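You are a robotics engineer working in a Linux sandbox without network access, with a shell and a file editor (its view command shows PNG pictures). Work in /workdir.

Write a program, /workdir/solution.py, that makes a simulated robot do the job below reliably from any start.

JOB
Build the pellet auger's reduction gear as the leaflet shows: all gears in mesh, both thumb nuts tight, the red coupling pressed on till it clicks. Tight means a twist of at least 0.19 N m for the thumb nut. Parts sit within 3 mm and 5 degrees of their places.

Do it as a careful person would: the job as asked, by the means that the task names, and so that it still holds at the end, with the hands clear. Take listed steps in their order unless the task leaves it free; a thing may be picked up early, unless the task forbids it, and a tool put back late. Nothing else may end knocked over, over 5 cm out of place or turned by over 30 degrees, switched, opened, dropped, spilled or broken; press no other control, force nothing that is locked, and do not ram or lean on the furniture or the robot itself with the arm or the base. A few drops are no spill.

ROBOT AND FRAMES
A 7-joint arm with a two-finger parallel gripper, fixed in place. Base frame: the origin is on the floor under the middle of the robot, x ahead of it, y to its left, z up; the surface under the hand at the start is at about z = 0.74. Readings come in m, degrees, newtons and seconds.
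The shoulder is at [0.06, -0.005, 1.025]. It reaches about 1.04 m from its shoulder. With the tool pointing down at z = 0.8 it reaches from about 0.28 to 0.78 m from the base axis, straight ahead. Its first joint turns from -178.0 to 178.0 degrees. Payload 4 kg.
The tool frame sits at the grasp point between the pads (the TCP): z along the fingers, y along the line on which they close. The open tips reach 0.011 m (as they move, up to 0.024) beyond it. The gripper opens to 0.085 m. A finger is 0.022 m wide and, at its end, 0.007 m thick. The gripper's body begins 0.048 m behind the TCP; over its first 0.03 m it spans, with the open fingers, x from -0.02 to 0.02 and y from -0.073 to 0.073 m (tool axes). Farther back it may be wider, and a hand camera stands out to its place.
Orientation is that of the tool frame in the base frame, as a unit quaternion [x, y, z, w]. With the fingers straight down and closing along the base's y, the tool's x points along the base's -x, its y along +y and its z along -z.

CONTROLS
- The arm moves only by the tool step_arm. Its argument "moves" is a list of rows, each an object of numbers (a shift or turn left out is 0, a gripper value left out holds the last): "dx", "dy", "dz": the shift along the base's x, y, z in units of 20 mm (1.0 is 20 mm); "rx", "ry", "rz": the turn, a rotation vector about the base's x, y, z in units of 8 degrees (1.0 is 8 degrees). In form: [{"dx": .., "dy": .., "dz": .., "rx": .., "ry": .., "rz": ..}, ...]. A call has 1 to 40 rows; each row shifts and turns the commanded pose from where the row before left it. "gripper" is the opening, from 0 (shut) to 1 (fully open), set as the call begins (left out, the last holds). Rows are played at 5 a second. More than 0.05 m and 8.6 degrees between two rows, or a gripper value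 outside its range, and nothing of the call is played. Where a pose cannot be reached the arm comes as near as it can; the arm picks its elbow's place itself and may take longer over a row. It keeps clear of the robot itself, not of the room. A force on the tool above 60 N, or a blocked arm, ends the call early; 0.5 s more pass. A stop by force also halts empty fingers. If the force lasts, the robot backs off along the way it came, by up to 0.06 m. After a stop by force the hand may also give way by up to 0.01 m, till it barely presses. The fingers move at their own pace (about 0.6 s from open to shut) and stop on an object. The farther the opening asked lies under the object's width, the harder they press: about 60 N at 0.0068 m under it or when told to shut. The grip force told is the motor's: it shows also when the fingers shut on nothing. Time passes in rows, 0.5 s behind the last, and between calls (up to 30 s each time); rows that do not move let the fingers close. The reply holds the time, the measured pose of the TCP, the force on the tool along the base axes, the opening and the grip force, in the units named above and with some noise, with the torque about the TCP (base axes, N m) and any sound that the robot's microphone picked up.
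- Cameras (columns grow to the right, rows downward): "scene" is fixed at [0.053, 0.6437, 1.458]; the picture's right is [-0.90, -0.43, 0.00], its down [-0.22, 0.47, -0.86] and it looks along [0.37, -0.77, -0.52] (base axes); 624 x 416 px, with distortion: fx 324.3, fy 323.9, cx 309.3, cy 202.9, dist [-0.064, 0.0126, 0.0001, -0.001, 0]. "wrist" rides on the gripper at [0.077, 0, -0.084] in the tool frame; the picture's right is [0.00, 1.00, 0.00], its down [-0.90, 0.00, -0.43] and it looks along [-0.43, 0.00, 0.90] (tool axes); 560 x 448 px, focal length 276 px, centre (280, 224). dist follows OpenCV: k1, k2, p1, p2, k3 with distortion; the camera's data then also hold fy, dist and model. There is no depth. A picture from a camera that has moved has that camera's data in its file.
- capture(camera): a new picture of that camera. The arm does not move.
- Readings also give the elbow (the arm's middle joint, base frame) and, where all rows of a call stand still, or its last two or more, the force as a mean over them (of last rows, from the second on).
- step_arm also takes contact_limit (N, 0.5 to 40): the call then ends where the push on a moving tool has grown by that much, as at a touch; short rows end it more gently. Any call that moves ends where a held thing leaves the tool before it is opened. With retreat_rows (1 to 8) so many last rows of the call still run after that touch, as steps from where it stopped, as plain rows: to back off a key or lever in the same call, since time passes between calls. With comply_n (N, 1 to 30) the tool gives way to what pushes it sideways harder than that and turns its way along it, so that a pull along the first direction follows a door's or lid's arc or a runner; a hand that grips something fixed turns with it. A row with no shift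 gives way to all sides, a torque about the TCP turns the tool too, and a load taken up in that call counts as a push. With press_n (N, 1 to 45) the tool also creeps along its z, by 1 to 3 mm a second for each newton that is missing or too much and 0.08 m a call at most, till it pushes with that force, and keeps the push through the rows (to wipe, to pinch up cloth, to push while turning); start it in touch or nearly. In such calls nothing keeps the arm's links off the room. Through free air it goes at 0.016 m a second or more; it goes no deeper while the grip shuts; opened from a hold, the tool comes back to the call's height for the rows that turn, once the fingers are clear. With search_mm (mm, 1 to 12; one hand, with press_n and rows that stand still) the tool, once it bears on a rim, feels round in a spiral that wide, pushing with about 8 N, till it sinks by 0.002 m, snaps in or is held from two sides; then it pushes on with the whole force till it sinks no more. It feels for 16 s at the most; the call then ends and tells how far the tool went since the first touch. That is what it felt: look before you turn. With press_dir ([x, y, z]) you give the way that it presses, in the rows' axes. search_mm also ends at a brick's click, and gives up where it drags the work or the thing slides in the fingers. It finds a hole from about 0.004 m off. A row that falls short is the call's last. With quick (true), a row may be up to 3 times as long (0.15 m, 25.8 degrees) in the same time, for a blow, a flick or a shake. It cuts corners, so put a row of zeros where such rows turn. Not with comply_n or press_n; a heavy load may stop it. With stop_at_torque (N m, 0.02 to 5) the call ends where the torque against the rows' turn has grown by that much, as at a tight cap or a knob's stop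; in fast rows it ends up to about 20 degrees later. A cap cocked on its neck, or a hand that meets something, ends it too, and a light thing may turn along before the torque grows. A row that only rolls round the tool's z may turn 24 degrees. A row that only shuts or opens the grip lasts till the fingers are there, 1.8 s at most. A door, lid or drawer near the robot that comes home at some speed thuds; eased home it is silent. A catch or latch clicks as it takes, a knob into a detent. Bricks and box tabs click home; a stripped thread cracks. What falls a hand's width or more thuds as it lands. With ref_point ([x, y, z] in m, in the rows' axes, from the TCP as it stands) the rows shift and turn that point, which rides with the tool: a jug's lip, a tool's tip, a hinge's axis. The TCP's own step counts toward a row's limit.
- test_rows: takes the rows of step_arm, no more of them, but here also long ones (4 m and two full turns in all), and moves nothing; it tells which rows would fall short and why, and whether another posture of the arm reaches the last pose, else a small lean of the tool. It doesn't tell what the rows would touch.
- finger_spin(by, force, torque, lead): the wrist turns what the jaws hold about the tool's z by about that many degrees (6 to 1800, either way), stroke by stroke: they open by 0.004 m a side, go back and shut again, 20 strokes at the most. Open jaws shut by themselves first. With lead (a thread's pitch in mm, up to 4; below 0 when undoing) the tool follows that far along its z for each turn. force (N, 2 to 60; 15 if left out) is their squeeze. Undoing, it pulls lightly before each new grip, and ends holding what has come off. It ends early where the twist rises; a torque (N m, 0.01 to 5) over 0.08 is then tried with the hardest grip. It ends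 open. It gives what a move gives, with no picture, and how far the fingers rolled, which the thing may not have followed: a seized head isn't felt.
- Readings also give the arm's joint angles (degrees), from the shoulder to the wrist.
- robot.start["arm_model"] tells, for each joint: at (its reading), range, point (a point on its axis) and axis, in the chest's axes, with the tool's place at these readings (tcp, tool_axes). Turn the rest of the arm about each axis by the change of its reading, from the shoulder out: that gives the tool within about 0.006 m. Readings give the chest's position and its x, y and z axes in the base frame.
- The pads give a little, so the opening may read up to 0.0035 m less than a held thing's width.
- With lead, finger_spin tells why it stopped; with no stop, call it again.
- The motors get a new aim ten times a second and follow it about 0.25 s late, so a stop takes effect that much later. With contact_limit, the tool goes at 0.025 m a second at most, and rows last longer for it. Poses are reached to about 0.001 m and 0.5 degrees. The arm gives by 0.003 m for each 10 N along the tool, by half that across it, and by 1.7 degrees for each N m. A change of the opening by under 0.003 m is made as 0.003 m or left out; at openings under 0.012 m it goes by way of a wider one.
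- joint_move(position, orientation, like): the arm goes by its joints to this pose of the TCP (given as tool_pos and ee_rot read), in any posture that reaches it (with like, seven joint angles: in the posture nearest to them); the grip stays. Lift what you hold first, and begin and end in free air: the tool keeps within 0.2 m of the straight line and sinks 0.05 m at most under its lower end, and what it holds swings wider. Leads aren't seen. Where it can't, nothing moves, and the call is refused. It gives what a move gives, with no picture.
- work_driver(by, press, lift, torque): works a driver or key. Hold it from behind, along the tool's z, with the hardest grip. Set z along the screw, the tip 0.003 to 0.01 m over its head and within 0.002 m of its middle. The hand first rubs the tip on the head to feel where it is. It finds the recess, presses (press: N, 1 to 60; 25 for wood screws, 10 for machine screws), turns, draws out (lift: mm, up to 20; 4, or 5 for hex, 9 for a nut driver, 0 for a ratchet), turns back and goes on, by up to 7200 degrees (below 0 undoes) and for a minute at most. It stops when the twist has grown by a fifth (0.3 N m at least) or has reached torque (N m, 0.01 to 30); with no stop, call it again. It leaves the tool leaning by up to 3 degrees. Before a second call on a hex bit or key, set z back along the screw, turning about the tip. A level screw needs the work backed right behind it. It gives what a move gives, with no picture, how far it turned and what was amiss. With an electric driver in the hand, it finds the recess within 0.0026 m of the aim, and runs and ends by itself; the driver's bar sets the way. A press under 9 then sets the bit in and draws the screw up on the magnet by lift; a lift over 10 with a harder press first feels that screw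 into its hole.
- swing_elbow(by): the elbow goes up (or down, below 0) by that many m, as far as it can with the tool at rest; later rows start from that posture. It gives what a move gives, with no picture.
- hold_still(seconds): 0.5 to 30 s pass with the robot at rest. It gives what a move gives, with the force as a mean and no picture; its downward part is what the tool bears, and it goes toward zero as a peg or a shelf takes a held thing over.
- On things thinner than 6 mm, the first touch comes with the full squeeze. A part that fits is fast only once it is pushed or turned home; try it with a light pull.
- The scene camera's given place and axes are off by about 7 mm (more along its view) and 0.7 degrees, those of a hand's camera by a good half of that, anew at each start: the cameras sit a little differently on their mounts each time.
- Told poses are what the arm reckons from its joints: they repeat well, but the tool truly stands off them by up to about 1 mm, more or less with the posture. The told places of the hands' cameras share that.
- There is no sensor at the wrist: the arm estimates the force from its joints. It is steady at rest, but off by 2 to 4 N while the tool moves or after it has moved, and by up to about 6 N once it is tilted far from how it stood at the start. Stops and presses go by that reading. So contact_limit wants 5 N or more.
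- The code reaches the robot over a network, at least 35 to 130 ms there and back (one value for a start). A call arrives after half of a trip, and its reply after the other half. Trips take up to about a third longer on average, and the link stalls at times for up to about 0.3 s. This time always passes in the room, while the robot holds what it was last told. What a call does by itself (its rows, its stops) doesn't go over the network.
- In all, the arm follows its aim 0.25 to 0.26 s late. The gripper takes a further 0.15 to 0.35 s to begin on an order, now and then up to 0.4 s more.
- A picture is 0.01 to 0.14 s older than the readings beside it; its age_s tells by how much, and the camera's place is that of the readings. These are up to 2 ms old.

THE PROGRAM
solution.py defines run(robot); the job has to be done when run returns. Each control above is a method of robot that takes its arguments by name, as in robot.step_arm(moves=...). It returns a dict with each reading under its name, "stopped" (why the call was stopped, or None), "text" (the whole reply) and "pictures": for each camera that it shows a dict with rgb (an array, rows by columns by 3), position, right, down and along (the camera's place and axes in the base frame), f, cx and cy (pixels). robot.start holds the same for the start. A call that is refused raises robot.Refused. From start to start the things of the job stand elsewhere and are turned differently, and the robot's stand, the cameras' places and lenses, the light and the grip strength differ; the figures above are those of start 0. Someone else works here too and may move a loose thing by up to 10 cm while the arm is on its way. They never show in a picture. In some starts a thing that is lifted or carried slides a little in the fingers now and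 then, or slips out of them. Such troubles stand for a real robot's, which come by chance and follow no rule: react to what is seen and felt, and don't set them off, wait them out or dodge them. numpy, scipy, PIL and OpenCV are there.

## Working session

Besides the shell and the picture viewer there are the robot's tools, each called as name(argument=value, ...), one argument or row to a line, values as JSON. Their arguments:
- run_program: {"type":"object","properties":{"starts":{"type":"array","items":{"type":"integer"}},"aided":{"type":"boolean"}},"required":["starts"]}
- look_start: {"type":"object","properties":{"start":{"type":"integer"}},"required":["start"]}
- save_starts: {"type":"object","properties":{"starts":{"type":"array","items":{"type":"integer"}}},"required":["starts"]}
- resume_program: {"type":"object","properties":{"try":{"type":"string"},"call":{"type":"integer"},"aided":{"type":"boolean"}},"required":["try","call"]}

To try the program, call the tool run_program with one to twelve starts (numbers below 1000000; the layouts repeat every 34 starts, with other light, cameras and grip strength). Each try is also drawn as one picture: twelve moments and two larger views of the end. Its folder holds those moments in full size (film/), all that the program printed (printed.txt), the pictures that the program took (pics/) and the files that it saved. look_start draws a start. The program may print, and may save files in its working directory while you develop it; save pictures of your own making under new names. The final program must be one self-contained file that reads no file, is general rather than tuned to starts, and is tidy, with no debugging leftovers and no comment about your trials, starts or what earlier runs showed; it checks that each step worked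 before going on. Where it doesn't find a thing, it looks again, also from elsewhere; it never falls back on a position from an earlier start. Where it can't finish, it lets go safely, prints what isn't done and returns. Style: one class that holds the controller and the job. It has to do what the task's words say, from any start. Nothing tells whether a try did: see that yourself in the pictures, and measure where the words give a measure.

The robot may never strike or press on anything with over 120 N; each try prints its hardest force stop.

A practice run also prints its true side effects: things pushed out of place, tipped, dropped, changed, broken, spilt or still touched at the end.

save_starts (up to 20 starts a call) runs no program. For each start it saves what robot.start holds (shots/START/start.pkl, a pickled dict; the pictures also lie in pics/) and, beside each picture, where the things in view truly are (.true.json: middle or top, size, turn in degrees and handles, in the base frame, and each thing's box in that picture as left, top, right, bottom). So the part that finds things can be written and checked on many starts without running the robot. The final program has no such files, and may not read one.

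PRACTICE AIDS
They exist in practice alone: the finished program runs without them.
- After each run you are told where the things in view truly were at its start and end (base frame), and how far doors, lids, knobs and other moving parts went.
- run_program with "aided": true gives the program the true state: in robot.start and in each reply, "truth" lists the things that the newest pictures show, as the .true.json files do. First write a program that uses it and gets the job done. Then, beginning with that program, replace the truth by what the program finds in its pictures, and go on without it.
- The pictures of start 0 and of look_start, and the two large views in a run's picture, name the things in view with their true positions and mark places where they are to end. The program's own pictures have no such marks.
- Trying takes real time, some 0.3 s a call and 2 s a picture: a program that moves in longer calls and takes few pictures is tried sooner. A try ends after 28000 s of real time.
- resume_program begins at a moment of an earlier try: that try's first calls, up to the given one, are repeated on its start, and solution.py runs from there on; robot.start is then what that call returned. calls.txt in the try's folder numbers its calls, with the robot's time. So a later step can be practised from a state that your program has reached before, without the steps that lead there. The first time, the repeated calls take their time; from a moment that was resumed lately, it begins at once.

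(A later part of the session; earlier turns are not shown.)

```bash
cd /workdir && cat src/plan.py
```

```text
# ------------------------------------------------------------------------------------------------
# Planning: where to grip a part, how to bring it to its goal, and the way there
# ------------------------------------------------------------------------------------------------

SHOULDER = np.array([0.06, -0.005, 1.025])
UPPER_ARM, FOREARM, HAND = 0.4208, 0.3143, 0.3095
DOWN = np.diag([1.0, -1.0, -1.0])
# The stretches by which each part can be gripped: from z, to z and width (mm).
GRIPS = {
    'bearing': [(0, 8, 25.6)], 'pin': [(0, 57, 8)], 'short spacer': [(0, 13, 14.8)],
    'long spacer': [(0, 41, 17.6)], 'wheel': [(44, 76, 9.7), (19.5, 44, 13.5), (9, 19.5, 58)],
    'double gear': [(14.5, 25.5, 58), (0, 14.5, 25.6)], 'pinion': [(45, 69.5, 9.7), (31, 45, 25.6)],
    'nut': [(7, 17, 25.4)], 'coupling': [(0, 24, 24.8)], 'plate': [(0, 10, 46)],
}
# The tilts at which a part may be set down. Under 40 degrees it rights itself, a bearing always.
RESTS = {
    'bearing': (0, 15, 30, 45, 60), 'pin': (90,), 'short spacer': (0, 15, 90), 'long spacer': (0, 90),
    'wheel': (0, 50), 'double gear': (0, 15, 45, 80, 180), 'pinion': (0, 90),
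    'nut': (0, 15, 55, 90, 180), 'coupling': (0, 15, 30, 90, 180), 'plate': (0,),
}
SKEWS = sorted(range(-180, 180, 10), key=abs)
ROOM = 0.010


def pose(place, axes):
    return Record(p=np.array(place, float), R=axes)


def raised(tool, by):
    return pose(tool.p + UP * by, tool.R)


def tool_for(goal, held):
    """The tool's pose that brings a part, held so in the tool's frame, to a goal."""
    axes = goal.R @ held.R.T
    return pose(goal.p - axes @ held.p, axes)


def carried(tool, held):
    return thing(held.kind, spread(tool, held.p), tool.R @ held.R)


def pointing(azimuth, tilt):
    """The tool's axes with its camera toward an azimuth, and the fingers tilted that way."""
    return turn('z', azimuth) @ turn('y', -tilt) @ DOWN


def bearing_of(point):
    """How far out a point lies from the arm's first axis, and at which azimuth."""
    away = point - SHOULDER
    return np.hypot(*away[:2]), heading(away)


def posture(tool):
    """The elbow's bend and the wrist's three angles, with the elbow right above the arm."""
    wrist = tool.p - tool.R[:, 2] * HAND - SHOULDER
    reach = np.linalg.norm(wrist)
    bend, dip = np.degrees(np.arccos(np.clip([
        (reach ** 2 - UPPER_ARM ** 2 - FOREARM ** 2) / (2 * UPPER_ARM * FOREARM),
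        (reach ** 2 - UPPER_ARM ** 2 + FOREARM ** 2) / (2 * FOREARM * reach)], -1, 1)))
    axes = (turn('z', heading(wrist)) @ turn('y', angle(wrist, UP) + dip)).T @ tool.R
    swivel = (heading(axes[:, 2]) + 90) % 180 - 90
    axes = turn('z', -swivel) @ axes
    pitch = heading(axes[[2, 0], 2])
    return bend, -swivel, pitch, -heading(turn('y', -pitch) @ -axes[:, 0])


def strain(tool):
    """How awkward a pose is for the arm; infinite if it is out of reach, or near a joint's end."""
    bend, swivel, pitch, roll = posture(tool)
    tilt = angle(tool.R[:, 2], -UP)
    if not 16 < bend < 143 - tilt / 5 or abs(pitch) > 108 or abs(roll) > 150 or tilt > 62:
        return np.inf
    folded = max(0, 35 - bend) / 25 + max(0, bend - 135 + tilt / 4) / 16
    wrist = max(0, pitch - 95) / 20 + max(0, 10 - pitch) / 40 + abs(swivel) / 90 * max(0.2, 2 - abs(pitch) / 20)
    return folded + wrist + (roll / 150) ** 2 / 2 + tilt / 120 + (tilt / 60) ** 4


@lru_cache(None)
def hand_points(opening):
    """Points on the hand at an opening (mm); all but the fingers get a margin."""
    boxes = hand_boxes(opening * MM)
    return np.vstack([box_skin(box[:3], box[3:], 0.007) for box in boxes[:-3]]
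                     + [box_skin(box[:3] - 0.005, box[3:] + 0.005, 0.012) for box in boxes[-3:]])


def hand_clash(ground, tool, width):
    """How far the hand would have to rise to open and shut round a part of that width."""
    opening = width + ROOM
    sunk = pose(spread(tool, UP * max(0, finger_reach(width) - finger_reach(opening))), tool.R)
    return clash(ground, spread(sunk, hand_points(round(opening / MM)))) + 0.001


def hold_cost(held, low, high, least):
    """How poor a hold on the stretch from low to high is; infinite under an overlap of least mm."""
    reach = finger_reach(held.width)
    if held.kind == 'plate':
        overlap = high - (reach - held.p[2]) / held.R[2, 2] / MM if abs(held.R[2, 2]) > 0.9 else 0
        return abs(held.p[0]) / 0.04 + 2 * (1 - overlap / high) if overlap > 5 else np.inf
    x, _, z = (spread(held, np.linspace(low, high, 30)[:, None] * UP * MM) - UP * reach).T / MM
    overlap = (np.clip(-z / 3 - 0.5, 0, 1) * np.clip((11 - abs(x)) / 2, 0, 1) * (z > -36)).mean() * (high - low)
    x, y, z = spread(held, skin(held.kind)[::3]).T
    pinched = (abs(x) < 0.0125) & (z < reach + 0.001) & (abs(y) > held.width / 2 + 0.001)
    if overlap < least or pinched.any() or z.min() < -0.03:
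        return np.inf
    return 2 * max(0, 1 - overlap / min(high - low - 3.5, 19))


def tip_places(kind, low, high, skew):
    """Where the finger tips may go on a stretch of a part: x and z (mm) in its frame, and a cost."""
    if kind == 'plate':
        return product((0, -12, 12, -25, 25), (2, 4), [0])
    heights = np.arange(low + 0.5, high + 4, 2 + (high - low) // 12)
    sides = (0, -5, 5) if high - low < 14 and abs(skew) <= 60 else [0]
    return [(8 * np.sin(np.radians(skew)) + side, z, abs(side) / 6) for z in heights for side in sides]


def grasps(part, skew, grounds):
    """The ways to grip a part with the fingers skew degrees off its axis: cost, tool and hold."""
    close, wide = grounds
    least = 2 if is_plumb(part) or is_level(part) else 3.8
    frame = part.R if part.kind == 'plate' else axes_along(part.R[:, 2])
    turns = product((0, 180), (0, -8, 8, -16, 16)) if part.kind == 'plate' else product(range(0, 360, 15), [0])
    for around, roll in turns:
        seat = frame @ turn('z', around)
        axes = seat @ turn('x', roll) @ pointing(0, skew)
        effort = strain(pose(middle(part) - axes[:, 2] * 0.022, axes)) + abs(roll) / 12
        if effort == np.inf or abs(axes[2, 1]) > 0.45:
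            continue
        for rank, (low, high, width) in enumerate(GRIPS[part.kind]):
            for x, z, off_middle in tip_places(part.kind, low, high, skew):
                tool = pose(part.p + seat @ [x, 0, z] * MM - axes[:, 2] * finger_reach(width * MM), axes)
                lift = max(0, hand_clash(close, tool, width * MM))
                if lift > 0.012:
                    continue
                tool = raised(tool, lift)
                held = Record(kind=part.kind, p=(part.p - tool.p) @ axes * [1, 0, 1], R=pointing(0, skew).T,
                              width=width * MM)
                cost = effort + 0.3 * rank + off_middle + hold_cost(held, low, high, least)
                if cost < np.inf:
                    lever = np.hypot(*(bulk(part) - spread(tool, UP * 0.015))[:2])
                    yield cost + 5 * lever + 0.6 * (hand_clash(wide, tool, held.width) > 0.001), tool, held


def repeat_cost(tool, tried):
    """The cost of a pose that is much like some that were tried already."""
    return 0.7 * sum(np.linalg.norm(tool.p - other.p) < 0.02 and np.trace(tool.R @ other.R.T) > 2.8
                     for other in tried)


def plan_carry(part, goals, pick_grounds, put_grounds, most_skew, fall, tried):
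    """The best grip on a part and the goal to bring it to with that grip, or None.

    Goals are poses of the part, with a cost. It may be let go up to fall above its goal.
    """
    ways = [part]
    if part.kind in REVERSIBLE:
        ways.append(thing(part.kind, local(part, 0, 0, height(part.kind) / MM), part.R @ DOWN))
    best = Record(cost=np.inf)
    for skew in [skew for skew in SKEWS if abs(skew) <= most_skew]:
        base_cost, releases, options = abs(skew) / 40, {}, None
        if base_cost >= best.cost:
            break
        grips = [(cost + repeat_cost(tool, tried), tool, held)
                 for way in ways for cost, tool, held in grasps(way, skew, pick_grounds)]
        for cost, tool, held in sorted(grips, key=FIRST):
            if options is None:
                tools = [tool_for(goal, held) for goal in goals]
                options = sorted(((goal.cost + strain(end) + repeat_cost(end, tried), goal)
                                  for goal, end in zip(goals, tools)), key=FIRST)
            if not options or base_cost + cost + options[0][0] >= best.cost:
                break
            key = (*np.round(held.p / MM), held.width)
            if key not in releases:
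                releases[key] = best_release(held, options, put_grounds, fall)
            extra, goal, lift = releases[key]
            if base_cost + cost + extra < best.cost:
                best = Record(cost=base_cost + cost + extra, tool=tool, held=held, goal=goal, lift=lift)
    return best if best.cost < np.inf else None


def best_release(held, options, grounds, fall):
    """The cost, the goal and the height over it at which the hand has room to let a part go."""
    best = (np.inf, None, 0)
    for cost, goal in options:
        if cost >= best[0]:
            break
        tool = tool_for(goal, held)
        lift = max(0, hand_clash(grounds[0], tool, held.width) - 0.001)
        if lift <= fall:
            tight = hand_clash(grounds[1], raised(tool, lift), held.width) > 0.003
            best = min(best, (cost + lift / fall + 0.4 * tight, goal, lift), key=FIRST)
    return best


def rest_goals(part, ground, inside):
    """Poses in which a part could be set down on a free spot, inside a region."""
    step = cv2.morphologyEx(ground.floor, cv2.MORPH_GRADIENT, np.ones((3, 3))) > 0.002
    free = inside & ~step & (ground.top < ground.floor + 0.002)
    room = cv2.distanceTransform(free.astype('u1'), cv2.DIST_L2, 5) * ground.step
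    places = ground.corner + np.indices(room.shape).T * ground.step
    out = np.linalg.norm(places - SHOULDER[:2], axis=2)
    worth = np.minimum(room, 0.07) - 0.04 * np.linalg.norm(places - part.p[:2], axis=2)
    worth[room < half_size(part.kind)[1] + 0.008] = -9
    tilt_now, goals = angle(part.R[:, 2], UP), []
    for middle_out in (0.38, 0.48, 0.58, 0.68) * (8 if part.kind == 'plate' else 1):
        _, best, _, (u, v) = cv2.minMaxLoc(worth, 1 * (abs(out - middle_out) < 0.05).astype('u1'))
        if best == -9:
            continue
        cv2.circle(worth, (u, v), 10, -9, -1)
        reach_cost = 2 * abs(out[v, u] - 0.5) + 20 * max(0, out[v, u] - 0.66)
        for around, tilt in product(range(0, 360, 15), {s * t for t in RESTS[part.kind] for s in (-1, 1)}):
            goal = thing(part.kind, [0, 0, 0], turn('z', around) @ turn('y', tilt))
            goal.p += np.r_[places[v, u], 0] - bulk(goal)
            points = spread(goal, skin(part.kind)[::7])
            lift = ground.floor[v, u] - points[:, 2].min()
            if inside[cell(ground, points)].all() and clash(ground, points) < lift + 0.001:
                stays_tilted = abs(tilt) > 40 and part.kind != 'bearing'
                outward = goal.R[:2, 2] @ unit(places[v, u] - SHOULDER[:2])
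                goal.p[2] += lift
                goal.cost = (abs(tilt) / 30 - 20 * best + reach_cost
                             + stays_tilted * (2 + outward + 2 * (abs(tilt) > tilt_now - 20)))
                goals.append(goal)
    return goals


def arc_form(tool, twist):
    """A pose as distance, azimuth, height, lean (two angles) and the roll nearest to twist."""
    out, azimuth = bearing_of(tool.p)
    axes = turn('z', -azimuth) @ tool.R
    lean = Rotation.align_vectors(axes[:, 2], -UP)[0]
    roll = (heading(lean.inv().apply(axes[:, 0])) - twist + 180) % 360 - 180 + twist
    return np.array([out, azimuth, tool.p[2], *lean.as_rotvec(degrees=True)[:2], roll])


def route(start, twist, goal, points, ground):
    """Poses from start to goal: up, round the arm's first axis clear of the ground, and down.

    twist is how far the wrist is wound at the start; points are what moves with the tool.
    """
    _, swivel, _, roll = posture(goal)
    a, b = arc_form(start, twist), arc_form(goal, swivel + roll)
    sweep = np.radians(abs(b[1] - a[1])) * 0.6
    count = int(max(np.linalg.norm(goal.p - start.p) / 0.03, sweep / 0.03,
                    (abs(b[1] + b[5] - a[1] - a[5]) + np.linalg.norm((b - a)[3:5])) / 7.5)) + 1
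    poses = []
    for share in np.linspace(0, 1, count + 1):
        out, azimuth, z, lean_x, lean_y, roll = a + (b - a) * share
        out = min(out, max(0.6, a[0] - sweep * share, b[0] - sweep * (1 - share)))
        axes = Rotation.from_rotvec([lean_x, lean_y, 0], degrees=True).as_matrix() @ pointing(roll, 0)
        poses.append(pose(SHOULDER * [1, 1, 0] + turn('z', azimuth) @ [out, 0, z], turn('z', azimuth) @ axes))
    levels = [tool.p[2] + max(0, clash(ground, spread(tool, points)) + 0.012) for tool in poses]
    levels = ndimage.maximum_filter1d(levels, 3)
    levels = np.minimum(np.maximum.accumulate(levels), np.maximum.accumulate(levels[::-1])[::-1])
    return [raised(tool, level - tool.p[2]) for tool, level in zip(poses, levels)] + [goal]
```

```bash
cd /workdir && cat src/find.py
```

```text
# ------------------------------------------------------------------------------------------------
# Finding things: which shape, in which pose, best explains the colours and edges in the pictures
# ------------------------------------------------------------------------------------------------

# How each surface looks beside the room's mean tone, as blobs in hundredths: the share, the
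# middle (brightness, warmth, greenness) and the spread along these three.
COLOURS = {
    'table': [(77, -8, 4, 0, 16, 7, 2), (11, -48, 6, 0, 25, 9, 2),
              (6, -25, 23, 2, 20, 9, 2), (5, 17, -23, -2, 23, 11, 3),
              (2, -110, 17, 0, 29, 13, 4)],
    'board': [(84, 40, -19, 5, 12, 5, 2), (14, 12, -13, 5, 17, 5, 2),
              (1, -31, -8, 5, 25, 10, 2)],
    'board side': [(53, -31, -11, 3, 34, 11, 2), (47, -101, 7, 4, 34, 13, 4)],
    'green': [(66, 18, -51, 12, 16, 5, 2), (25, 43, -47, 7, 16, 5, 3),
              (9, -40, -53, 14, 36, 7, 3)],
    'green side': [(63, -103, -42, 15, 53, 15, 6), (37, -91, -8, 2, 45, 11, 4)],
    'steel': [(67, 62, -46, 1, 18, 5, 2), (24, -1, -41, 1, 26, 11, 2),
              (5, -54, -16, 1, 52, 18, 5), (4, -60, -55, -2, 28, 13, 2)],
    'steel side': [(31, -72, -3, 0, 32, 17, 4), (29, -14, -6, 5, 27, 13, 3),
                   (26, 6, -41, 1, 39, 9, 3), (15, -46, -53, 11, 33, 8, 3)],
    'brass': [(35, 17, 35, 25, 24, 12, 5), (27, -24, 64, 30, 33, 13, 4),
              (23, 53, -1, 18, 17, 13, 5), (15, 73, -39, 5, 12, 8, 3)],
    'brass side': [(33, -30, 15, 11, 46, 24, 9), (28, -94, 86, 27, 28, 19, 9),
                   (27, -124, 60, 6, 21, 21, 7), (13, -161, 36, -14, 16, 21, 10)],
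    'nylon': [(92, 73, -45, 2, 11, 5, 2), (8, 24, -33, 4, 33, 6, 2)],
    'nylon side': [(56, 48, -40, 3, 23, 6, 2), (34, -17, -26, 5, 29, 8, 2),
                   (10, -107, -6, 5, 43, 17, 4)],
    'black': [(56, -24, -48, 0, 42, 8, 2), (27, -62, -68, -4, 23, 9, 2),
              (16, -98, -38, -2, 57, 24, 4)],
    'black side': [(37, -95, -15, 0, 47, 20, 4), (36, -182, -37, 0, 16, 10, 5),
                   (28, -158, -18, -4, 25, 24, 7)],
    'red': [(40, 6, 45, -35, 13, 11, 5), (37, -7, 70, -46, 13, 10, 5),
            (23, 28, 13, -23, 14, 12, 6)],
    'red side': [(46, -89, 117, -66, 27, 14, 7), (41, -70, 69, -43, 41, 18, 10),
                 (13, -57, 24, -12, 36, 16, 7)],
    'wood': [(50, 63, -23, 7, 11, 9, 2), (43, 44, -6, 8, 15, 8, 2),
             (7, -9, 18, 9, 27, 14, 3)],
    'wood side': [(43, 33, -9, 7, 24, 10, 2), (36, -21, 15, 7, 27, 11, 2),
                  (22, -76, 44, 10, 28, 12, 3)],
    'bore': [(41, -34, -38, 2, 65, 11, 3), (39, -106, 16, 6, 57, 31, 14),
             (20, -194, -42, 0, 13, 11, 5)],
}
SURFACES = [*COLOURS, 'print', 'print side']
SHADE_LOW, SHADE_STEP, SHADES = np.array([-2.2, -0.9, -0.8]), np.array([0.1, 0.05, 0.025]), (32, 48, 56)
# The height (mm) on a part's axis at which it stands out most, where that is not its middle.
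BULK = {'wheel': 15, 'double gear': 21, 'pinion': 38}
# The least quality of a find from afar, and of one from close by.
LIKELY, SURE = 0.9, 1.17
REVERSIBLE = ('bearing', 'pin', 'short spacer', 'long spacer')


@lru_cache(None)
def likelihoods():
    """The log likelihood of each shade, one row a surface; print can look like anything."""
    shades = SHADE_LOW + (np.indices(SHADES).reshape(3, -1).T[:, None] + 0.5) * SHADE_STEP
    rows = []
    for blobs in COLOURS.values():
        share, centre, spread = np.split(np.array(blobs) / 100, [1, 4], axis=1)
        bell = np.exp(-0.5 * (((shades - centre) / spread) ** 2).sum(2)) / (2 * np.pi) ** 1.5
        rows.append(np.log(bell @ (share[:, 0] / spread.prod(1)) + 0.05))
    return np.array(rows + [np.max(rows, axis=0)] * 2, 'f4')


def tones(rgb):
    """Brightness, warmth and greenness."""
    mix = np.array([[1 / 3, 1, -0.5], [1 / 3, 0, 1], [1 / 3, -1, -0.5]], 'f4')
    return np.log(rgb.astype('f4') + 16) @ mix


def find_tone(views):
    """The room's mean tone: the one by which the table, boards and base best explain the views."""
    shades = np.vstack([tones(view.rgb[:250:8, ::8]).reshape(-1, 3) for view in views])
    rows = likelihoods()[[SURFACES.index(name) for name in ('table', 'board', 'green')]]
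    mixture, tone = np.log([0.55, 0.35, 0.1] @ np.exp(rows)), np.median(shades, 0)
    for step in (1, 0.4, 0.15):
        tone = max(tone + lattice(7, step) * SHADE_STEP * [1, 2, 0.4],
                   key=lambda guess: mixture[shade_index(shades - guess)].mean())
    return tone


def shade_index(shades):
    bins = np.clip((shades - SHADE_LOW) / SHADE_STEP, 0, np.array(SHADES) - 1).astype(int)
    return np.ravel_multi_index(np.moveaxis(bins, -1, 0), SHADES).astype('i4')


def read_view(view, tone):
    """Gives a view the shade of each pixel and the way that its edges run."""
    view.shade = shade_index(tones(view.rgb) - tone)
    gx, gy = (cv2.Sobel(view.image, -1, dx, 1 - dx, scale=1 / 8) for dx in (1, 0))
    xx, xy, yy = (gx * gx).sum(2), (gx * gy).sum(2), (gy * gy).sum(2)
    view.edges = ((xx - yy + 2j * xy) / (xx + yy + EDGE ** 2)).astype('c8')
    paint(view, [])
    return view


@lru_cache(None)
def surfaces(kind):
    """The surface of each stretch of a thing, where it faces up and where it faces aside."""
    names = [SLABS[kind][4]] if kind in SLABS else [point[2] for point in PROFILES[kind][1:]]
    return np.array([[SURFACES.index(name + side if name != 'bore' else name) for name in names]
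                     for side in ('', ' side')])


def paint(view, items, afresh=True):
    """Marks what known things explain in a view, so that no other thing is found in it."""
    if afresh:
        view.depth, view.unclaimed = view.hand.copy(), np.ones(view.hand.shape, bool)
        view.explained = likelihoods()[0][view.shade]
    for item in [piece for item in items for piece in pieces_of(item)]:
        corners = middle(item) + (CORNERS * half_size(item.kind)) @ item.R.T
        u, v, _ = project(view, corners)
        u, v = np.clip(u, 0, view.hand.shape[1] - 1), np.clip(v, 0, ROWS - 1)
        v, u = np.mgrid[int(v.min()):int(v.max()) + 1, int(u.min()):int(u.max()) + 1].reshape(2, -1)
        eye = (view.eye - item.p) @ item.R
        length, stretch, normal = cast(item.kind, eye, rays_at(view, u, v) @ item.R)
        front = length < view.depth[v, u]
        u, v, surface = u[front], v[front], surfaces(item.kind)[1 * (normal @ item.R[2] < 0.6), stretch]
        view.depth[v, u] = length[front]
        view.explained[v, u] = likelihoods()[surface[front], view.shade[v, u]]
        if len(u):
            u, v, z = project(view, item.p + outline(item.kind, eye, 0.5)[:, :3] @ item.R.T)
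            for du, dv in product((-1, 0, 1), repeat=2):
                view.unclaimed.flat[pixel(view, u + du, v + dv)] = False


def gain_map(view, names):
    """How much better than so far one of these surfaces would explain each pixel (-1 to 1)."""
    best = likelihoods()[[SURFACES.index(name) for name in names]].max(0)
    return np.clip((best[view.shade] - view.explained) / 3, -1, 1)


def from_above(views, maps, area, z):
    """The mean of the views' maps over the cells of an area at height z, rows along y."""
    total = np.zeros((area.cells, area.cells, 2), 'f4')
    for view, values in zip(views, maps):
        lens = np.array([[view.f, 0, view.cx], [0, view.f, view.cy], [0, 0, 1]]) @ view.axes.T
        plane = np.c_[np.eye(3)[:, :2] * area.step, np.r_[area.corner, z] - view.eye]
        free = (view.hand > 1).astype('f4')
        total += cv2.warpPerspective(cv2.merge([values * free, free]), lens @ plane, total.shape[:2],
                                     flags=cv2.INTER_LINEAR | cv2.WARP_INVERSE_MAP)
    return area.free * total[..., 0] / (total[..., 1] + 0.3)


def find_slabs(kind, views, area, count=1, floors=(TABLE,)):
    """Rough poses of the flat things of a kind, the likeliest first."""
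    maps = [gain_map(view, [SLABS[kind][4]]) for view in views]
    inner = (2 * half_size(kind)[:2] / area.step).round().astype(int) // 2 * 2 + 1
    outer, centre, guesses = inner + 6, (area.cells / 2,) * 2, []
    for floor in floors:
        plan = from_above(views, maps, area, floor + height(kind))
        for yaw in range(0, 180, 3):
            spin = cv2.getRotationMatrix2D(centre, yaw, 1)
            turned = cv2.warpAffine(plan, spin, plan.shape)
            within = cv2.boxFilter(turned, -1, tuple(inner), normalize=False)
            around = cv2.boxFilter(turned, -1, tuple(outer), normalize=False) - within
            worth = (within - 2 * np.maximum(around, 0)) / inner.prod()
            for _ in range(count):
                _, best, _, (u, v) = cv2.minMaxLoc(worth)
                cv2.circle(worth, (u, v), int(inner.min() * 0.8), -9, -1)
                place = area.corner + cv2.invertAffineTransform(spin) @ [u, v, 1] * area.step
                guesses.append((best, thing(kind, [*place, floor], turn('z', yaw))))
    found = []
    for worth, item in sorted(guesses, key=lambda guess: -guess[0]):
        if worth > 0.1 and all(np.linalg.norm(item.p - other.p) > 0.18 for other in found):
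            found.append(item)
    return found[:count]


def face_label(base, views):
    """Turns the base's frame so that its red label lies where it belongs; False if none shows."""
    redness = []
    for way in (base.R, base.R @ turn('z', 180)):
        spots = np.array([base.p + way @ [x, y, 16] * MM for x in (-122, -110, -98) for y in (-32, -23)])
        redness.append(np.mean([(gain_map(view, ['red']).flat[pixel(view, *project(view, spots)[:2])]
                                 > 0.5) & in_sight(view, spots) for view in views]))
    if redness[1] > redness[0]:
        base.R = base.R @ turn('z', 180)
    return max(redness) > 2 * min(redness)


def cover_plate(rough, views):
    """The pose near a rough one in which the plate, however it leans, best covers what is steel."""
    along = np.linspace(-118, 118, 14)
    face = [(x, y, 5) for x in along for y in (-17, 0, 17)]
    round_it = [(x, y, 5) for x in along for y in (-29, 29)] + list(product((-131, 131), (-15, 0, 15), [5]))
    maps, draw = [gain_map(view, ['steel']) for view in views], np.random.default_rng(0)
    mean, doubt = np.r_[middle(rough), heading(rough.R[:, 0]), 0, 0], np.array([0.02] * 3 + [10, 15, 15])
    for _ in range(12):
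        guesses = mean + doubt * draw.normal(size=(1500, 6))
        axes = Rotation.from_euler('ZYX', guesses[:, 3:], degrees=True).as_matrix()
        points = guesses[:, None, :3] + np.array(face + round_it) * MM @ axes.transpose(0, 2, 1)
        gain = sum(values.ravel()[pixel(view, *project(view, points)[:2])].clip(0) * in_sight(view, points)
                   for view, values in zip(views, maps))
        best = guesses[np.argsort(gain[:, len(face):].mean(1) - gain[:, :len(face)].mean(1))[:60]]
        mean, doubt = best.mean(0), 0.3 * doubt + 0.8 * best.std(0)
    axes = Rotation.from_euler('ZYX', mean[3:], degrees=True).as_matrix()
    return thing('plate', mean[:3] - axes[:, 2] * height('plate') / 2, axes)


def fit_plate(rough, views, others):
    """The plate's pose near a rough one; it may rest on something with one end or one side."""
    reaches = (8, 6, 4, 3, 2, 1.5, 1)
    level = refine(thing('plate', rough.p, rough.R), views, FLAT + np.eye(6)[2] * 0.001, others, reaches)
    tries = [(level.match + 0.04, level)]
    guesses = [(cover_plate(rough, views), 0.1)] if level.match < 0.6 else []
    for roll, pitch in ((0, 0), (0, 4), (0, -4), (15, 0), (-15, 0)):
        axes = rough.R @ turn('x', roll) @ turn('y', pitch)
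        lift = half_size('plate')[:2] @ abs(axes[2, :2])
        guesses.append((thing('plate', rough.p + UP * lift, axes), 0.1 if roll else 1e-5))
    for plate, roll in guesses:
        refine(plate, views, [0.008, 0.008, 0.004, roll, 0.04, 0.1], others, reaches, frame=plate.R)
        if roll < 0.1 or np.hypot(*plate.R[2, :2]) > 0.12:
            tries.append((plate.match - 0.04 * (roll == 0.1), plate))
    return max(tries, key=FIRST)[1]


def find_plate(views, area, others):
    """The plate, as a list of one or none: first looked for lying, then propped up."""
    tries = []
    for count, lifts in ((1, (0, height('board'))), (3, (0.01, 0.03, 0.05))):
        if all(plate.match < 0.5 for plate in tries):
            tries += [fit_plate(rough, nearest_views(views, rough.p, 5), others)
                      for rough in find_slabs('plate', views, area, count, TABLE + np.array(lifts))]
    return sorted((plate for plate in tries if plate.match > 0.35), key=lambda plate: plate.match)[-1:]


def find_leaflet(views, area):
    """The leaflet's front foot: its middle, and axes along it and toward its back."""
    white = from_above(views, [gain_map(view, ['nylon']) for view in views], area, TABLE) > 0.3
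    white = cv2.morphologyEx(white.astype('u1'), cv2.MORPH_CLOSE, np.ones((5, 5)))
    white = cv2.morphologyEx(white, cv2.MORPH_OPEN, np.ones((3, 3)))
    shapes = [cv2.convexHull(shape)[:, 0] for shape
              in cv2.findContours(white, cv2.RETR_EXTERNAL, cv2.CHAIN_APPROX_SIMPLE)[0]]
    best = None
    for shape in shapes:
        if cv2.contourArea(shape) * area.step ** 2 > 0.03:
            corners = area.corner + cv2.approxPolyDP(shape, 2.5, True)[:, 0] * area.step
            for a, b in zip(corners, np.roll(corners, -1, 0)):
                along, length = unit(np.r_[b - a, 0]), np.linalg.norm(b - a)
                back = np.cross(UP, along)
                if back[:2] @ a > 0.5 and length > (best.length if best else 0.25):
                    best = Record(p=np.r_[(a + b) / 2, TABLE], R=np.c_[along, back, UP], length=length)
    return best


def sheet_of(leaflet):
    """The leaflet's printed face, which leans back from its foot, as a list of one or none."""
    if leaflet is None:
        return []
    axes = leaflet.R @ turn('x', 58)
    return [thing('sheet', leaflet.p + axes[:, 1] * 0.157, axes)]


@lru_cache(None)
def template(kind, slant, fine):
    """What of a round thing shows from slant degrees off its axis, about its bulk.

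    Its points are patches on it, patches just beside it, and, if fine, points on its edges.
    """
    size, anchor = np.linalg.norm(half_size(kind)), bulk(thing(kind, [0, 0, 0]))
    across = turn('y', slant)
    eye = anchor + across[:, 2] * 0.3
    step = np.sqrt(half_size(kind)[0] * size / (60 if fine else 16))
    spots = np.moveaxis(np.mgrid[-1.8 * size:1.8 * size:step, -1.5 * size:1.5 * size:step], 0, 2)
    rays = anchor + spots.reshape(-1, 2) @ across[:, :2].T - eye
    length, stretch, normal = cast(kind, eye, rays)
    met = np.isfinite(length)
    away, nearest = ndimage.distance_transform_edt(
        ~ndimage.binary_fill_holes(met.reshape(spots.shape[:2])), step, return_indices=True)
    beside = np.flatnonzero(abs(away.ravel() - 0.0045) < 0.7 * step)
    nearest = np.ravel_multi_index(nearest, away.shape).ravel()[beside]
    edges = outline(kind, eye, 2.0, teeth=False)[:None if fine else 0]
    points = np.vstack([eye + rays[met] * length[met, None], eye + rays[beside], edges[:, :3]])
    return Record(points=points - anchor, stretch=stretch[met], normal=normal[met], along=edges[:, 3:],
                  beside=surfaces(kind)[0, stretch[nearest]], area=met.sum() * (step / MM) ** 2)


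def evidence(kind, axes, places, views, fine=True):
    """How well a round thing with its bulk at each of the places explains the views.

    Gives three rows: the mean gain of its patches, that of its edges, and its gain in all.
    """
    centre, total, weight = places.mean(0), np.zeros((3, len(places))), 1e-9
    for view in views:
        eye = (view.eye - centre) @ axes
        shape = template(kind, int(round(angle(eye, UP) / 4) * 4), fine)
        facing = axes @ turn('z', heading(eye))
        first = np.array(project(view, centre))
        spots = np.array(project(view, centre + shape.points @ facing.T), 'f4')
        u, v, z = spots[:, None] + (np.array(project(view, places)).T - first).T.astype('f4')[..., None]
        index = pixel(view, u, v)
        shown = view.depth.ravel()[index] > z - 0.003
        surface = np.r_[surfaces(kind)[1 * (shape.normal @ facing[2] < 0.6), shape.stretch], shape.beside]
        on, n = len(shape.stretch), len(surface)
        gain = likelihoods()[surface, view.shade.ravel()[index[:, :n]]] - view.explained.ravel()[index[:, :n]]
        gain = np.clip(gain / 3, -1, 1)
        colour = (gain * shown[:, :n])[:, :on].mean(1) - 0.8 * np.maximum(gain[:, on:], 0).mean(1)
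        edge = np.zeros(len(places))
        if fine:
            u, v, _ = project(view, centre + (shape.points[n:] + shape.along * MM) @ facing.T)
            run = np.exp(-2j * np.arctan2(v - spots[1, n:], u - spots[0, n:])).astype('c8')
            index, shown = index[:, n:], shown[:, n:] & view.unclaimed.ravel()[index[:, n:]]
            edge = (-(view.edges.ravel()[index] * run).real * shown).mean(1)
        total += np.array([colour, edge, colour * shape.area + 6 * (edge - 0.15) * len(shape.along)]) / first[2]
        weight += 1 / first[2]
    return total / weight


def axes_along(axis):
    return turn('z', heading(axis)) @ turn('y', angle(axis, UP))


def lattice(count, step):
    return (np.indices((count,) * 3).reshape(3, -1).T - count // 2) * step


def bulk(item):
    return local(item, 0, 0, BULK.get(item.kind, height(item.kind) / 2 / MM))


def lowest(kind, axes):
    """How far under its bulk a round thing reaches."""
    r, z = stretches(kind)[:, :2].T
    return -((z - BULK.get(kind, height(kind) / 2 / MM) * MM) * axes[2, 2] - r * np.hypot(*axes[:2, 2])).min()


def best_place(kind, way, places, views, fine):
    """Of the places for a part's bulk, with its axis along way: the best worth, way and place."""
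    axes = axes_along(way)
    places = places + UP * max(0, TABLE - 0.001 + lowest(kind, axes) - places[:, 2].min())
    worth = evidence(kind, axes, places, views, fine)[2]
    return worth.max(), way, places[worth.argmax()]


def match_part(kind, seed, views, any_way):
    """The best poses of a kind of part near a seed point, and the best one the other way up."""
    ways = [UP, -UP]
    if any_way:
        ways += [turn('z', around) @ turn('y', tilt) @ UP for tilt in np.arange(1, 8) * 22.5
                 for around in np.linspace(0, 360, int(16.5 * np.sin(np.radians(tilt))), endpoint=False)]
    if kind in REVERSIBLE:
        ways = [way for way in ways if way[2] > -0.01]

    def polish(worth, way, place):
        for lean, step in ((12, 0.0025), (6, 0.0012)):
            nearby = [axes_along(way) @ turn('z', around) @ turn('y', lean) @ UP
                      for around in range(0, 360 * any_way, 72)]
            worth, way, place = max((best_place(kind, w, place + lattice(5, step), views, True)
                                     for w in [way, *nearby]), key=FIRST)
        return worth, way, place

    places = seed + lattice(6, 0.004) + 0.002
    rough = sorted((best_place(kind, way, places, views, not any_way) for way in ways), key=FIRST)
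    results = sorted((polish(*guess) for guess in rough[-4 if any_way else -1:]), key=FIRST)[-2:]
    if kind not in REVERSIBLE:
        worth, way, place = results[-1]
        results.append(polish(worth, -way, place))
    items = [thing(kind, place, axes_along(way)) for _, way, place in results]
    for item in items:
        item.p += item.p - bulk(item)
    return items


def judge(item, views, ground):
    """Sets how well a round thing explains the views; hanging in the air or sunk, it does badly."""
    item.colour, item.edge, item.worth = evidence(item.kind, item.R, bulk(item)[None], views)[:, 0]
    points = spread(item, skin(item.kind))
    sunk = np.percentile(ground.floor[cell(ground, points)] - points[:, 2], 93)
    if abs(item.R[2, 2]) > 0.995:
        points = points[np.hypot(*skin(item.kind)[:, :2].T) < 0.009]
    doubt = np.clip(max(-clash(ground, points) - 0.003, sunk - 0.0015) / 0.012, 0, 1)
    item.quality = item.colour + item.edge + item.match - doubt
    overturned = item.kind not in REVERSIBLE and item.R[2, 2] < -0.5
    likely = (0.85 if overturned else 1) * (1.06 if is_plumb(item) else 1.12 if is_level(item) else 1)
    item.worth = max(item.worth, 0) * (0.3 + item.match) * (1 - doubt) * likely
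    return item


def plausible(item):
    return item.match > (0.3 if item.quality > 1.15 else 0.45)


def is_plumb(item):
    return abs(item.R[2, 2]) > 0.9999


def is_level(item):
    return abs(item.R[2, 2]) < 0.001


def swung(item, axis):
    """A round thing turned about its bulk so that it has that axis."""
    other = thing(item.kind, [0, 0, 0], axes_along(axis))
    other.p += bulk(item) - bulk(other)
    return other


def settle(guesses, views, others, ground):
    """The best of some rough poses of a part, once each has been fitted and judged."""
    others = [other for other in others if np.linalg.norm(middle(other) - guesses[0].p) < 0.15]
    reaches = (5, 4, 3, 2, 2, 1.5, 1) if guesses[0].kind in RIMS else (3, 2, 1.5, 1)

    def fitted(item, slack):
        return judge(refine(item, views, slack, others, reaches), views, ground)

    tries = [fitted(swung(item, item.R[:, 2] * UP), LEVEL) for item in guesses[-2:] if abs(item.R[2, 2]) > 0.93]
    best = max((fitted(item, FREE) for item in guesses), key=lambda item: item.worth)
    if abs(best.R[2, 2]) < 0.45 and 90 in RESTS[best.kind]:
        tries.append(fitted(swung(best, best.R[:, 2] * [1, 1, 0]), LEVEL))
    return max(tries + [best], key=lambda item: item.worth)


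def bed_down(item, ground):
    """Puts a thing that lies square exactly on what bears it: pictures tell heights less well."""
    under = cell(ground, bulk(item))
    gap = min(spread(item, skin(item.kind))[:, 2].min() - [ground.top[under], ground.floor[under]], key=abs)
    if (is_plumb(item) or is_level(item)) and abs(gap) < 0.0035:
        item.p = item.p - UP * gap
    return item


def nearest_views(views, point, count=4):
    seeing = [view for view in views if in_sight(view, point + CORNERS * 0.008).all()]
    return sorted(seeing, key=lambda view: np.linalg.norm(view.eye - point))[:count]


def find_seeds(views, area):
    """Points at which the views agree that something small and unexplained stands.

    Each comes with its nearest views and the height of what it could rest on.
    """
    names = ['steel', 'brass', 'nylon', 'red', 'black', 'black side']
    maps = [cv2.GaussianBlur(np.maximum(gain_map(view, names), 0), (0, 0), 2) for view in views]
    levels = TABLE + np.arange(0.006, 0.09, 0.007)
    votes = np.array([cv2.GaussianBlur(from_above(views, maps, area, z), (0, 0), 0.003 / area.step)
                      for z in levels])
    best, reach, wide = votes.max(0), 2 * int(0.012 / area.step) + 1, 2 * int(0.06 / area.step) + 1
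    best = cv2.GaussianBlur(best, (0, 0), 0.002 / area.step) - cv2.blur(votes[1], (wide, wide))
    rows, columns = np.nonzero((best == cv2.dilate(best, np.ones((reach, reach)))) & (best > 0.2))
    seeds = np.c_[area.corner + np.c_[columns, rows] * area.step, levels[votes.argmax(0)[rows, columns]]]
    floors = cv2.dilate(area.top, np.ones((reach * 2 + 1,) * 2))
    seeds = [Record(p=seed, views=nearest_views(views, seed), floor=floors[cell(area, seed)])
             for seed in seeds[np.argsort(-best[rows, columns])]]
    return [seed for seed in seeds if len(seed.views) > 1]


def guess_parts(kind, count, seeds, any_way):
    """Rough poses of a kind of part at the seeds that look most like it, with their views."""
    ways = [UP] + [turn('z', around) @ turn('y', tilt) @ UP for tilt in (45, 90)
                   for around in range(0, 360 * any_way, 60)]
    places = lattice(5, 0.01 if kind in RIMS else 0.004)
    places = places[abs(places[:, 2] - 0.001) < (0.6 if any_way or kind in RIMS else 0.9) * places.max()]
    rough, taken = [], []
    for seed in seeds[:25 if any_way else 80]:
        tops = [seed.floor + lowest(kind, axes_along(way)) for way in ways]
        rough.append((*max((best_place(kind, way, np.minimum(seed.p, [9, 9, top]) + places, seed.views, not any_way)
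                            for way, top in zip(ways, tops)), key=FIRST), seed.views))
    for worth, _, place, near in sorted(rough, key=FIRST, reverse=True):
        if worth > 0 and len(taken) < count and all(np.linalg.norm(place - p) > 0.008 for p in taken):
            taken.append(place)
            yield match_part(kind, place, near, any_way), near


def find_parts(wanted, views, area, known, hints=(), least=LIKELY):
    """Looks for the wanted kinds of round parts: first for those on end, then for the rest.

    Hints are parts as they were last seen; they compete with the fresh guesses.
    """
    wanted, found, ground = list(wanted), [], relief(area, known, area.step)
    hints = [(thing(hint.kind, hint.p, hint.R), nearest_views(views, bulk(hint))) for hint in hints]
    guesses = [(settle([hint], near, known, ground), near) for hint, near in hints if near]
    for any_way, enough in ((False, 1.55), (False, 1.55), (True, 1.3), (True, least)):
        seeds = find_seeds(views, ground) if wanted else []
        guesses = [(judge(item, near, ground), near) for item, near in guesses if item.kind in wanted
                   and all(np.linalg.norm(bulk(item) - bulk(other)) > 0.008 for other in found)]
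        guesses += [(settle(poses, near, known + found, ground), near) for kind in sorted(set(wanted))
                    for poses, near in guess_parts(kind, wanted.count(kind) + 3, seeds, any_way)]
        for item, near in sorted(guesses, key=lambda guess: -guess[0].worth):
            if item.kind in wanted and judge(item, near, ground).quality > enough and plausible(item):
                wanted.remove(item.kind)
                found.append(item)
                for view in views:
                    paint(view, [item], afresh=False)
    return found


def find_fixtures(board, views):
    """The pegs and holders on a board, and the pin that stands in a holder."""
    found = []
    for x, y in product((-78, 0, 78), (-95, 0, 95)):
        place = local(board, x, y, 12)
        near = nearest_views(views, place)
        best = thing('peg', place)
        if x and near:
            kind = 'shaft holder' if y else 'pin holder'
            places = bulk(thing(kind, place)) + lattice(9, 0.002) * [1, 1, 0]
            _, edge, _ = evidence(kind, np.eye(3), places[::9], near)
            if edge.max() > 0.3:
                best = refine(thing(kind, [*places[::9][edge.argmax(), :2], place[2]]), near, FLAT / 4)
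        found.append(best)
    return found


def find_pin(holder, views):
    """The pin that stands in a holder, as a list of one or none."""
    near = nearest_views(views, holder.p + UP * 0.04)
    if not near:
        return []
    pin = refine(thing('pin', holder.p), near, [0.001, 0.001, 0.0005, 0.02, 0.02, 0.01], [holder])
    return [pin] if pin.match > 0.3 else []


def find_on_axis(seated, most, views, others):
    """The best fit of a part in its seat or up to most mm straight above it."""
    tries = [refine(thing(seated.kind, seated.p + UP * up * MM, seated.R), views,
                    [0.0005, 0.0005, 0.001, 0.01, 0.01, 0.003], others, reaches=(2, 1.5, 1))
             for up in np.arange(0, most, 2.5)]
    best = max(tries, key=lambda item: item.match - 0.05 * (item.p[2] > seated.p[2] + 0.002))
    best.quality = best.match + (best.match if best.kind in SLABS
                                 else evidence(best.kind, best.R, bulk(best)[None], views)[:2].sum())
    return best


def lies_on(part, slab):
    """Whether some of a part is over a flat thing."""
    points = (spread(part, skin(part.kind)[::5]) - slab.p) @ slab.R
    over = (abs(points[:, :2]) < half_size(slab.kind)[:2]).all(1) & (points[:, 2] > height(slab.kind) - MM)
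    return part is not slab and bool(over.any())
```

```bash
cd /workdir && cat tmp/he.py; cat tmp/hc.py; cat dv.py 2>/dev/null | head -60; cat tr.sh
```

```text
"""evaluate fit_held on collected carries"""
import sys,os,glob; sys.path.insert(0,'/workdir')
os.environ['OMP_NUM_THREADS']=os.environ['OPENBLAS_NUM_THREADS']='1'
from dv import *
import gear
cv2.setNumThreads(1)
if os.environ.get('ALT'): exec(open(os.environ['ALT']).read())
def one(f):
    out=[]
    for q in pickle.load(open(f,'rb')):
        if len(q)<2 or q[0]['true'] is None: continue
        if os.environ.get('KIND') and q[0]['held'].kind not in os.environ['KIND'].split(','): continue
        V=[make_view(d['picture'],d['tool'],d['opening'],d['mount']) for d in q]
        h0=h=Record(**vars(q[0]['held'])); h.imprint=imprint(h,V[0],q[0]['tool'])
        for i,(d,v) in enumerate(zip(q,V)):
            if not i: continue
            h=fit_held(h,v,d['tool'])
            if d['true'] is None: continue
            out.append((os.path.basename(f)[:-4],d['n'],i,h.kind,heading(-h0.R[[2,0],2]),(d['true']-q[0]['true'])*1e3,(middle(h)-middle(h0))*1e3,h.match,d['tilt'],angle(d['tool'].R@h.R[:,2],UP),(q[0]['true']-middle(h0))*1e3))
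    return out
if __name__=='__main__':
    from multiprocessing import Pool
    np.set_printoptions(precision=1)
    with Pool(2) as p: R=sum(p.map(one,sorted(glob.glob('/workdir/tmp/carry/*.pkl'))),[])
    pickle.dump(R,open('/workdir/tmp/he.pkl','wb'))
    bad=0
    for r in R:
        e=(r[6]-r[5])[[0,2]]
        if abs(e[0])>1.8 or abs(e[1])>3 or abs(r[5][0])>2 or abs(r[5][2])>3:
            b=abs(e[0])>1.8 or abs(e[1])>3; bad+=b
            print('BAD' if b else 'ok ',r[0],'v%d'%r[1],r[2],r[3],'a%.0f'%r[4],'true',r[5],'est',r[6][[0,2]],'m%.2f'%r[7],'tilt',r[8],'%.0f'%r[9])
    print(len(R),'bad',bad)
"""collect carries of aided runs into tmp/carry/RUN_START.pkl"""
import sys,os,glob; sys.path.insert(0,'/workdir')
from dv import *
os.makedirs('/workdir/tmp/carry',exist_ok=True)
for d0 in sorted(sum((glob.glob(f'/workdir/runs/{int(r):03d}_start*') for r in sys.argv[1:]),[])):
    run,s=os.path.basename(d0).split('_start'); f=open(d0+'/views.pkl','rb'); seq=[]; prev=None
    while True:
        try: d=pickle.load(f)
        except Exception: break
        h=d['state']['held']
        if not h: prev=None; continue
        if prev is None or not hasattr(h,'imprint'): seq.append([]); prev=h
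        m=spread(d['tool'],middle(h)); T=[t for t in d['truth'] or [] if NAME.get(t['name'])==h.kind and np.linalg.norm(np.array(t['centre'])-m)<.03]
        T.sort(key=lambda t:np.linalg.norm(np.array(t['centre'])-m))
        d['true']=(np.array(T[0]['centre'])-d['tool'].p)@d['tool'].R if T else None; d['tilt']=T[0]['tilt'] if T else None
        d['picture']={**d['picture'],'rgb':d['picture']['rgb'][:ROWS].copy()}; d['held']=Record(**{k:v for k,v in vars(h).items() if k!='imprint'}); d['mount']=d['state']['mount']; d['done']=d['state']['done']; d['base']=d['state']['base']; del d['state'],d['truth']; seq[-1].append(d)
    pickle.dump(seq,open(f'/workdir/tmp/carry/{int(run)}_{s}.pkl','wb'))
from gear import *
from mos import load,mosaic,rundir
import time,pickle
np.set_printoptions(precision=2,suppress=True,linewidth=170)
NAME={'gear base':'base','sealed bearing':'bearing','axle pin':'pin','double gear':'double gear','short spacer':'short spacer','long spacer':'long spacer','brass gear wheel':'wheel','motor pinion':'pinion','bearing plate':'plate','thumb nut':'nut','drive coupling':'coupling','parts board':'board'}
STARTS=(0,3,5,9,12,16,21,24,28,33)
def draw(view,items,sc=2,crop=None,col=(0,255,255)):
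    im=cv2.resize(view.rgb,None,fx=sc,fy=sc,interpolation=cv2.INTER_CUBIC)
    for it in items:
        for p in pieces_of(it):
            rows=outline(p.kind,(view.eye-p.p)@p.R,1.5); u,v,z=project(view,p.p+rows[:,:3]@p.R.T)
            for a,b in zip((u+.5)*sc-.5,(v+.5)*sc-.5):
                if 0<=a<im.shape[1]-1 and 0<=b<im.shape[0]-1: im[int(b):int(b)+2,int(a):int(a)+2]=col
    if crop is not None:
        P,h=crop; u,v,z=project(view,P); H=int(h*sc); im=cv2.copyMakeBorder(im,H,H,H,H,0); u=int(np.clip(u,0,559)*sc); v=int(np.clip(v,0,ROWS-1)*sc); im=im[v:v+2*H,u:u+2*H].copy()
    return im
def tool_of(r): return Record(p=np.array(r['tool_pos']),R=Rotation.from_quat(r['ee_rot']).as_matrix())
def mk(r,mount):
    v=make_view(r['pictures']['wrist'],tool_of(r),r['gripper_width'],mount); v.tool=tool_of(r); return v
def near_views(V,p,n=5): return sorted([v for v in V if in_sight(v,p)],key=lambda v:np.linalg.norm(v.eye-p))[:n]
def views(s,idx=None):
    L=load(f'9_{s}'); mount,b=pickle.load(open('/workdir/tmp/cal.pkl','rb'))[s]
    V=[]
    for i,r in enumerate(L):
        if i and (idx is None or i in idx):
            v=mk(r,mount); v.truth=r['truth']; v.tag=r['tag']; v.i=i; V.append(v)
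    return V,b,L
def ortho(V,org,R,w,h,res,mode='best'):
    x,y=np.meshgrid(np.arange(-w/2,w/2,res),np.arange(h/2,-h/2,-res)); P=org+x[...,None]*R[:,0]+y[...,None]*R[:,1]
    out=np.zeros(P.shape,np.uint8); best=np.full(x.shape,-1.)
    for v in V:
        u,w_,z=project(v,P); im=cv2.remap(v.rgb,u.astype('f4'),w_.astype('f4'),cv2.INTER_CUBIC)
        q=np.where(in_sight(v,P),unit(v.eye-P)[...,2],-1); m=q>best; out[m]=im[m]; best[m]=q[m]
    return out
def runviews(run,start,idx=None):
    """views of a job run, by number; each with .state, .tool, .truth"""
    f=open(f'/workdir/runs/{run:03d}_start{start}/views.pkl','rb'); V={}
    while True:
        try: d=pickle.load(f)
        except Exception: break
        if idx is None or d['n'] in idx:
            v=make_view(d['picture'],d['tool'],d['opening'],d['state']['mount']); v.__dict__.update(n=d['n'],t=d['t'],tool=d['tool'],opening=d['opening'],state=d['state'],truth=d['truth']); V[d['n']]=v
    return V
def sheet(ims,cols,path='/workdir/tmp/a.png',labels=None):
    h=max(i.shape[0] for i in ims); w=max(i.shape[1] for i in ims); rows=-(-len(ims)//cols); out=np.zeros((rows*h,cols*w,3),np.uint8)
    for k,i in enumerate(ims):
        i=i.copy()
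        if labels: cv2.putText(i,str(labels[k]),(3,14),0,.5,(255,255,0),1)
        out[k//cols*h:k//cols*h+i.shape[0],k%cols*w:k%cols*w+i.shape[1]]=i
    cv2.imwrite(path,out[...,::-1])
#!/bin/bash
# tr.sh RUN START [from to] : compact trace
f=$(ls -d /workdir/runs/$(printf %03d $((10#$1)))_start$2)/trace.txt
awk -v a=${3:-0} -v b=${4:-99999} '$1>=a && $1<=b' $f | grep -v "look v" | sed -E 's/ q\[[-0-9 ]+\] / /; s/step_ moves: /m/; s/stopped in row ([0-9]+): the force on the tool changed by as much as was asked.*/TOUCH\1/; s/contact_limit/cl/; s/gripper/g/; s/\[ +/[/g; s/ +\]/]/g; s/([0-9.]) +([-0-9])/\1 \2/g; s/([^0-9])0\.([0-9])/\1.\2/g' | cut -c1-${W:-260}
```

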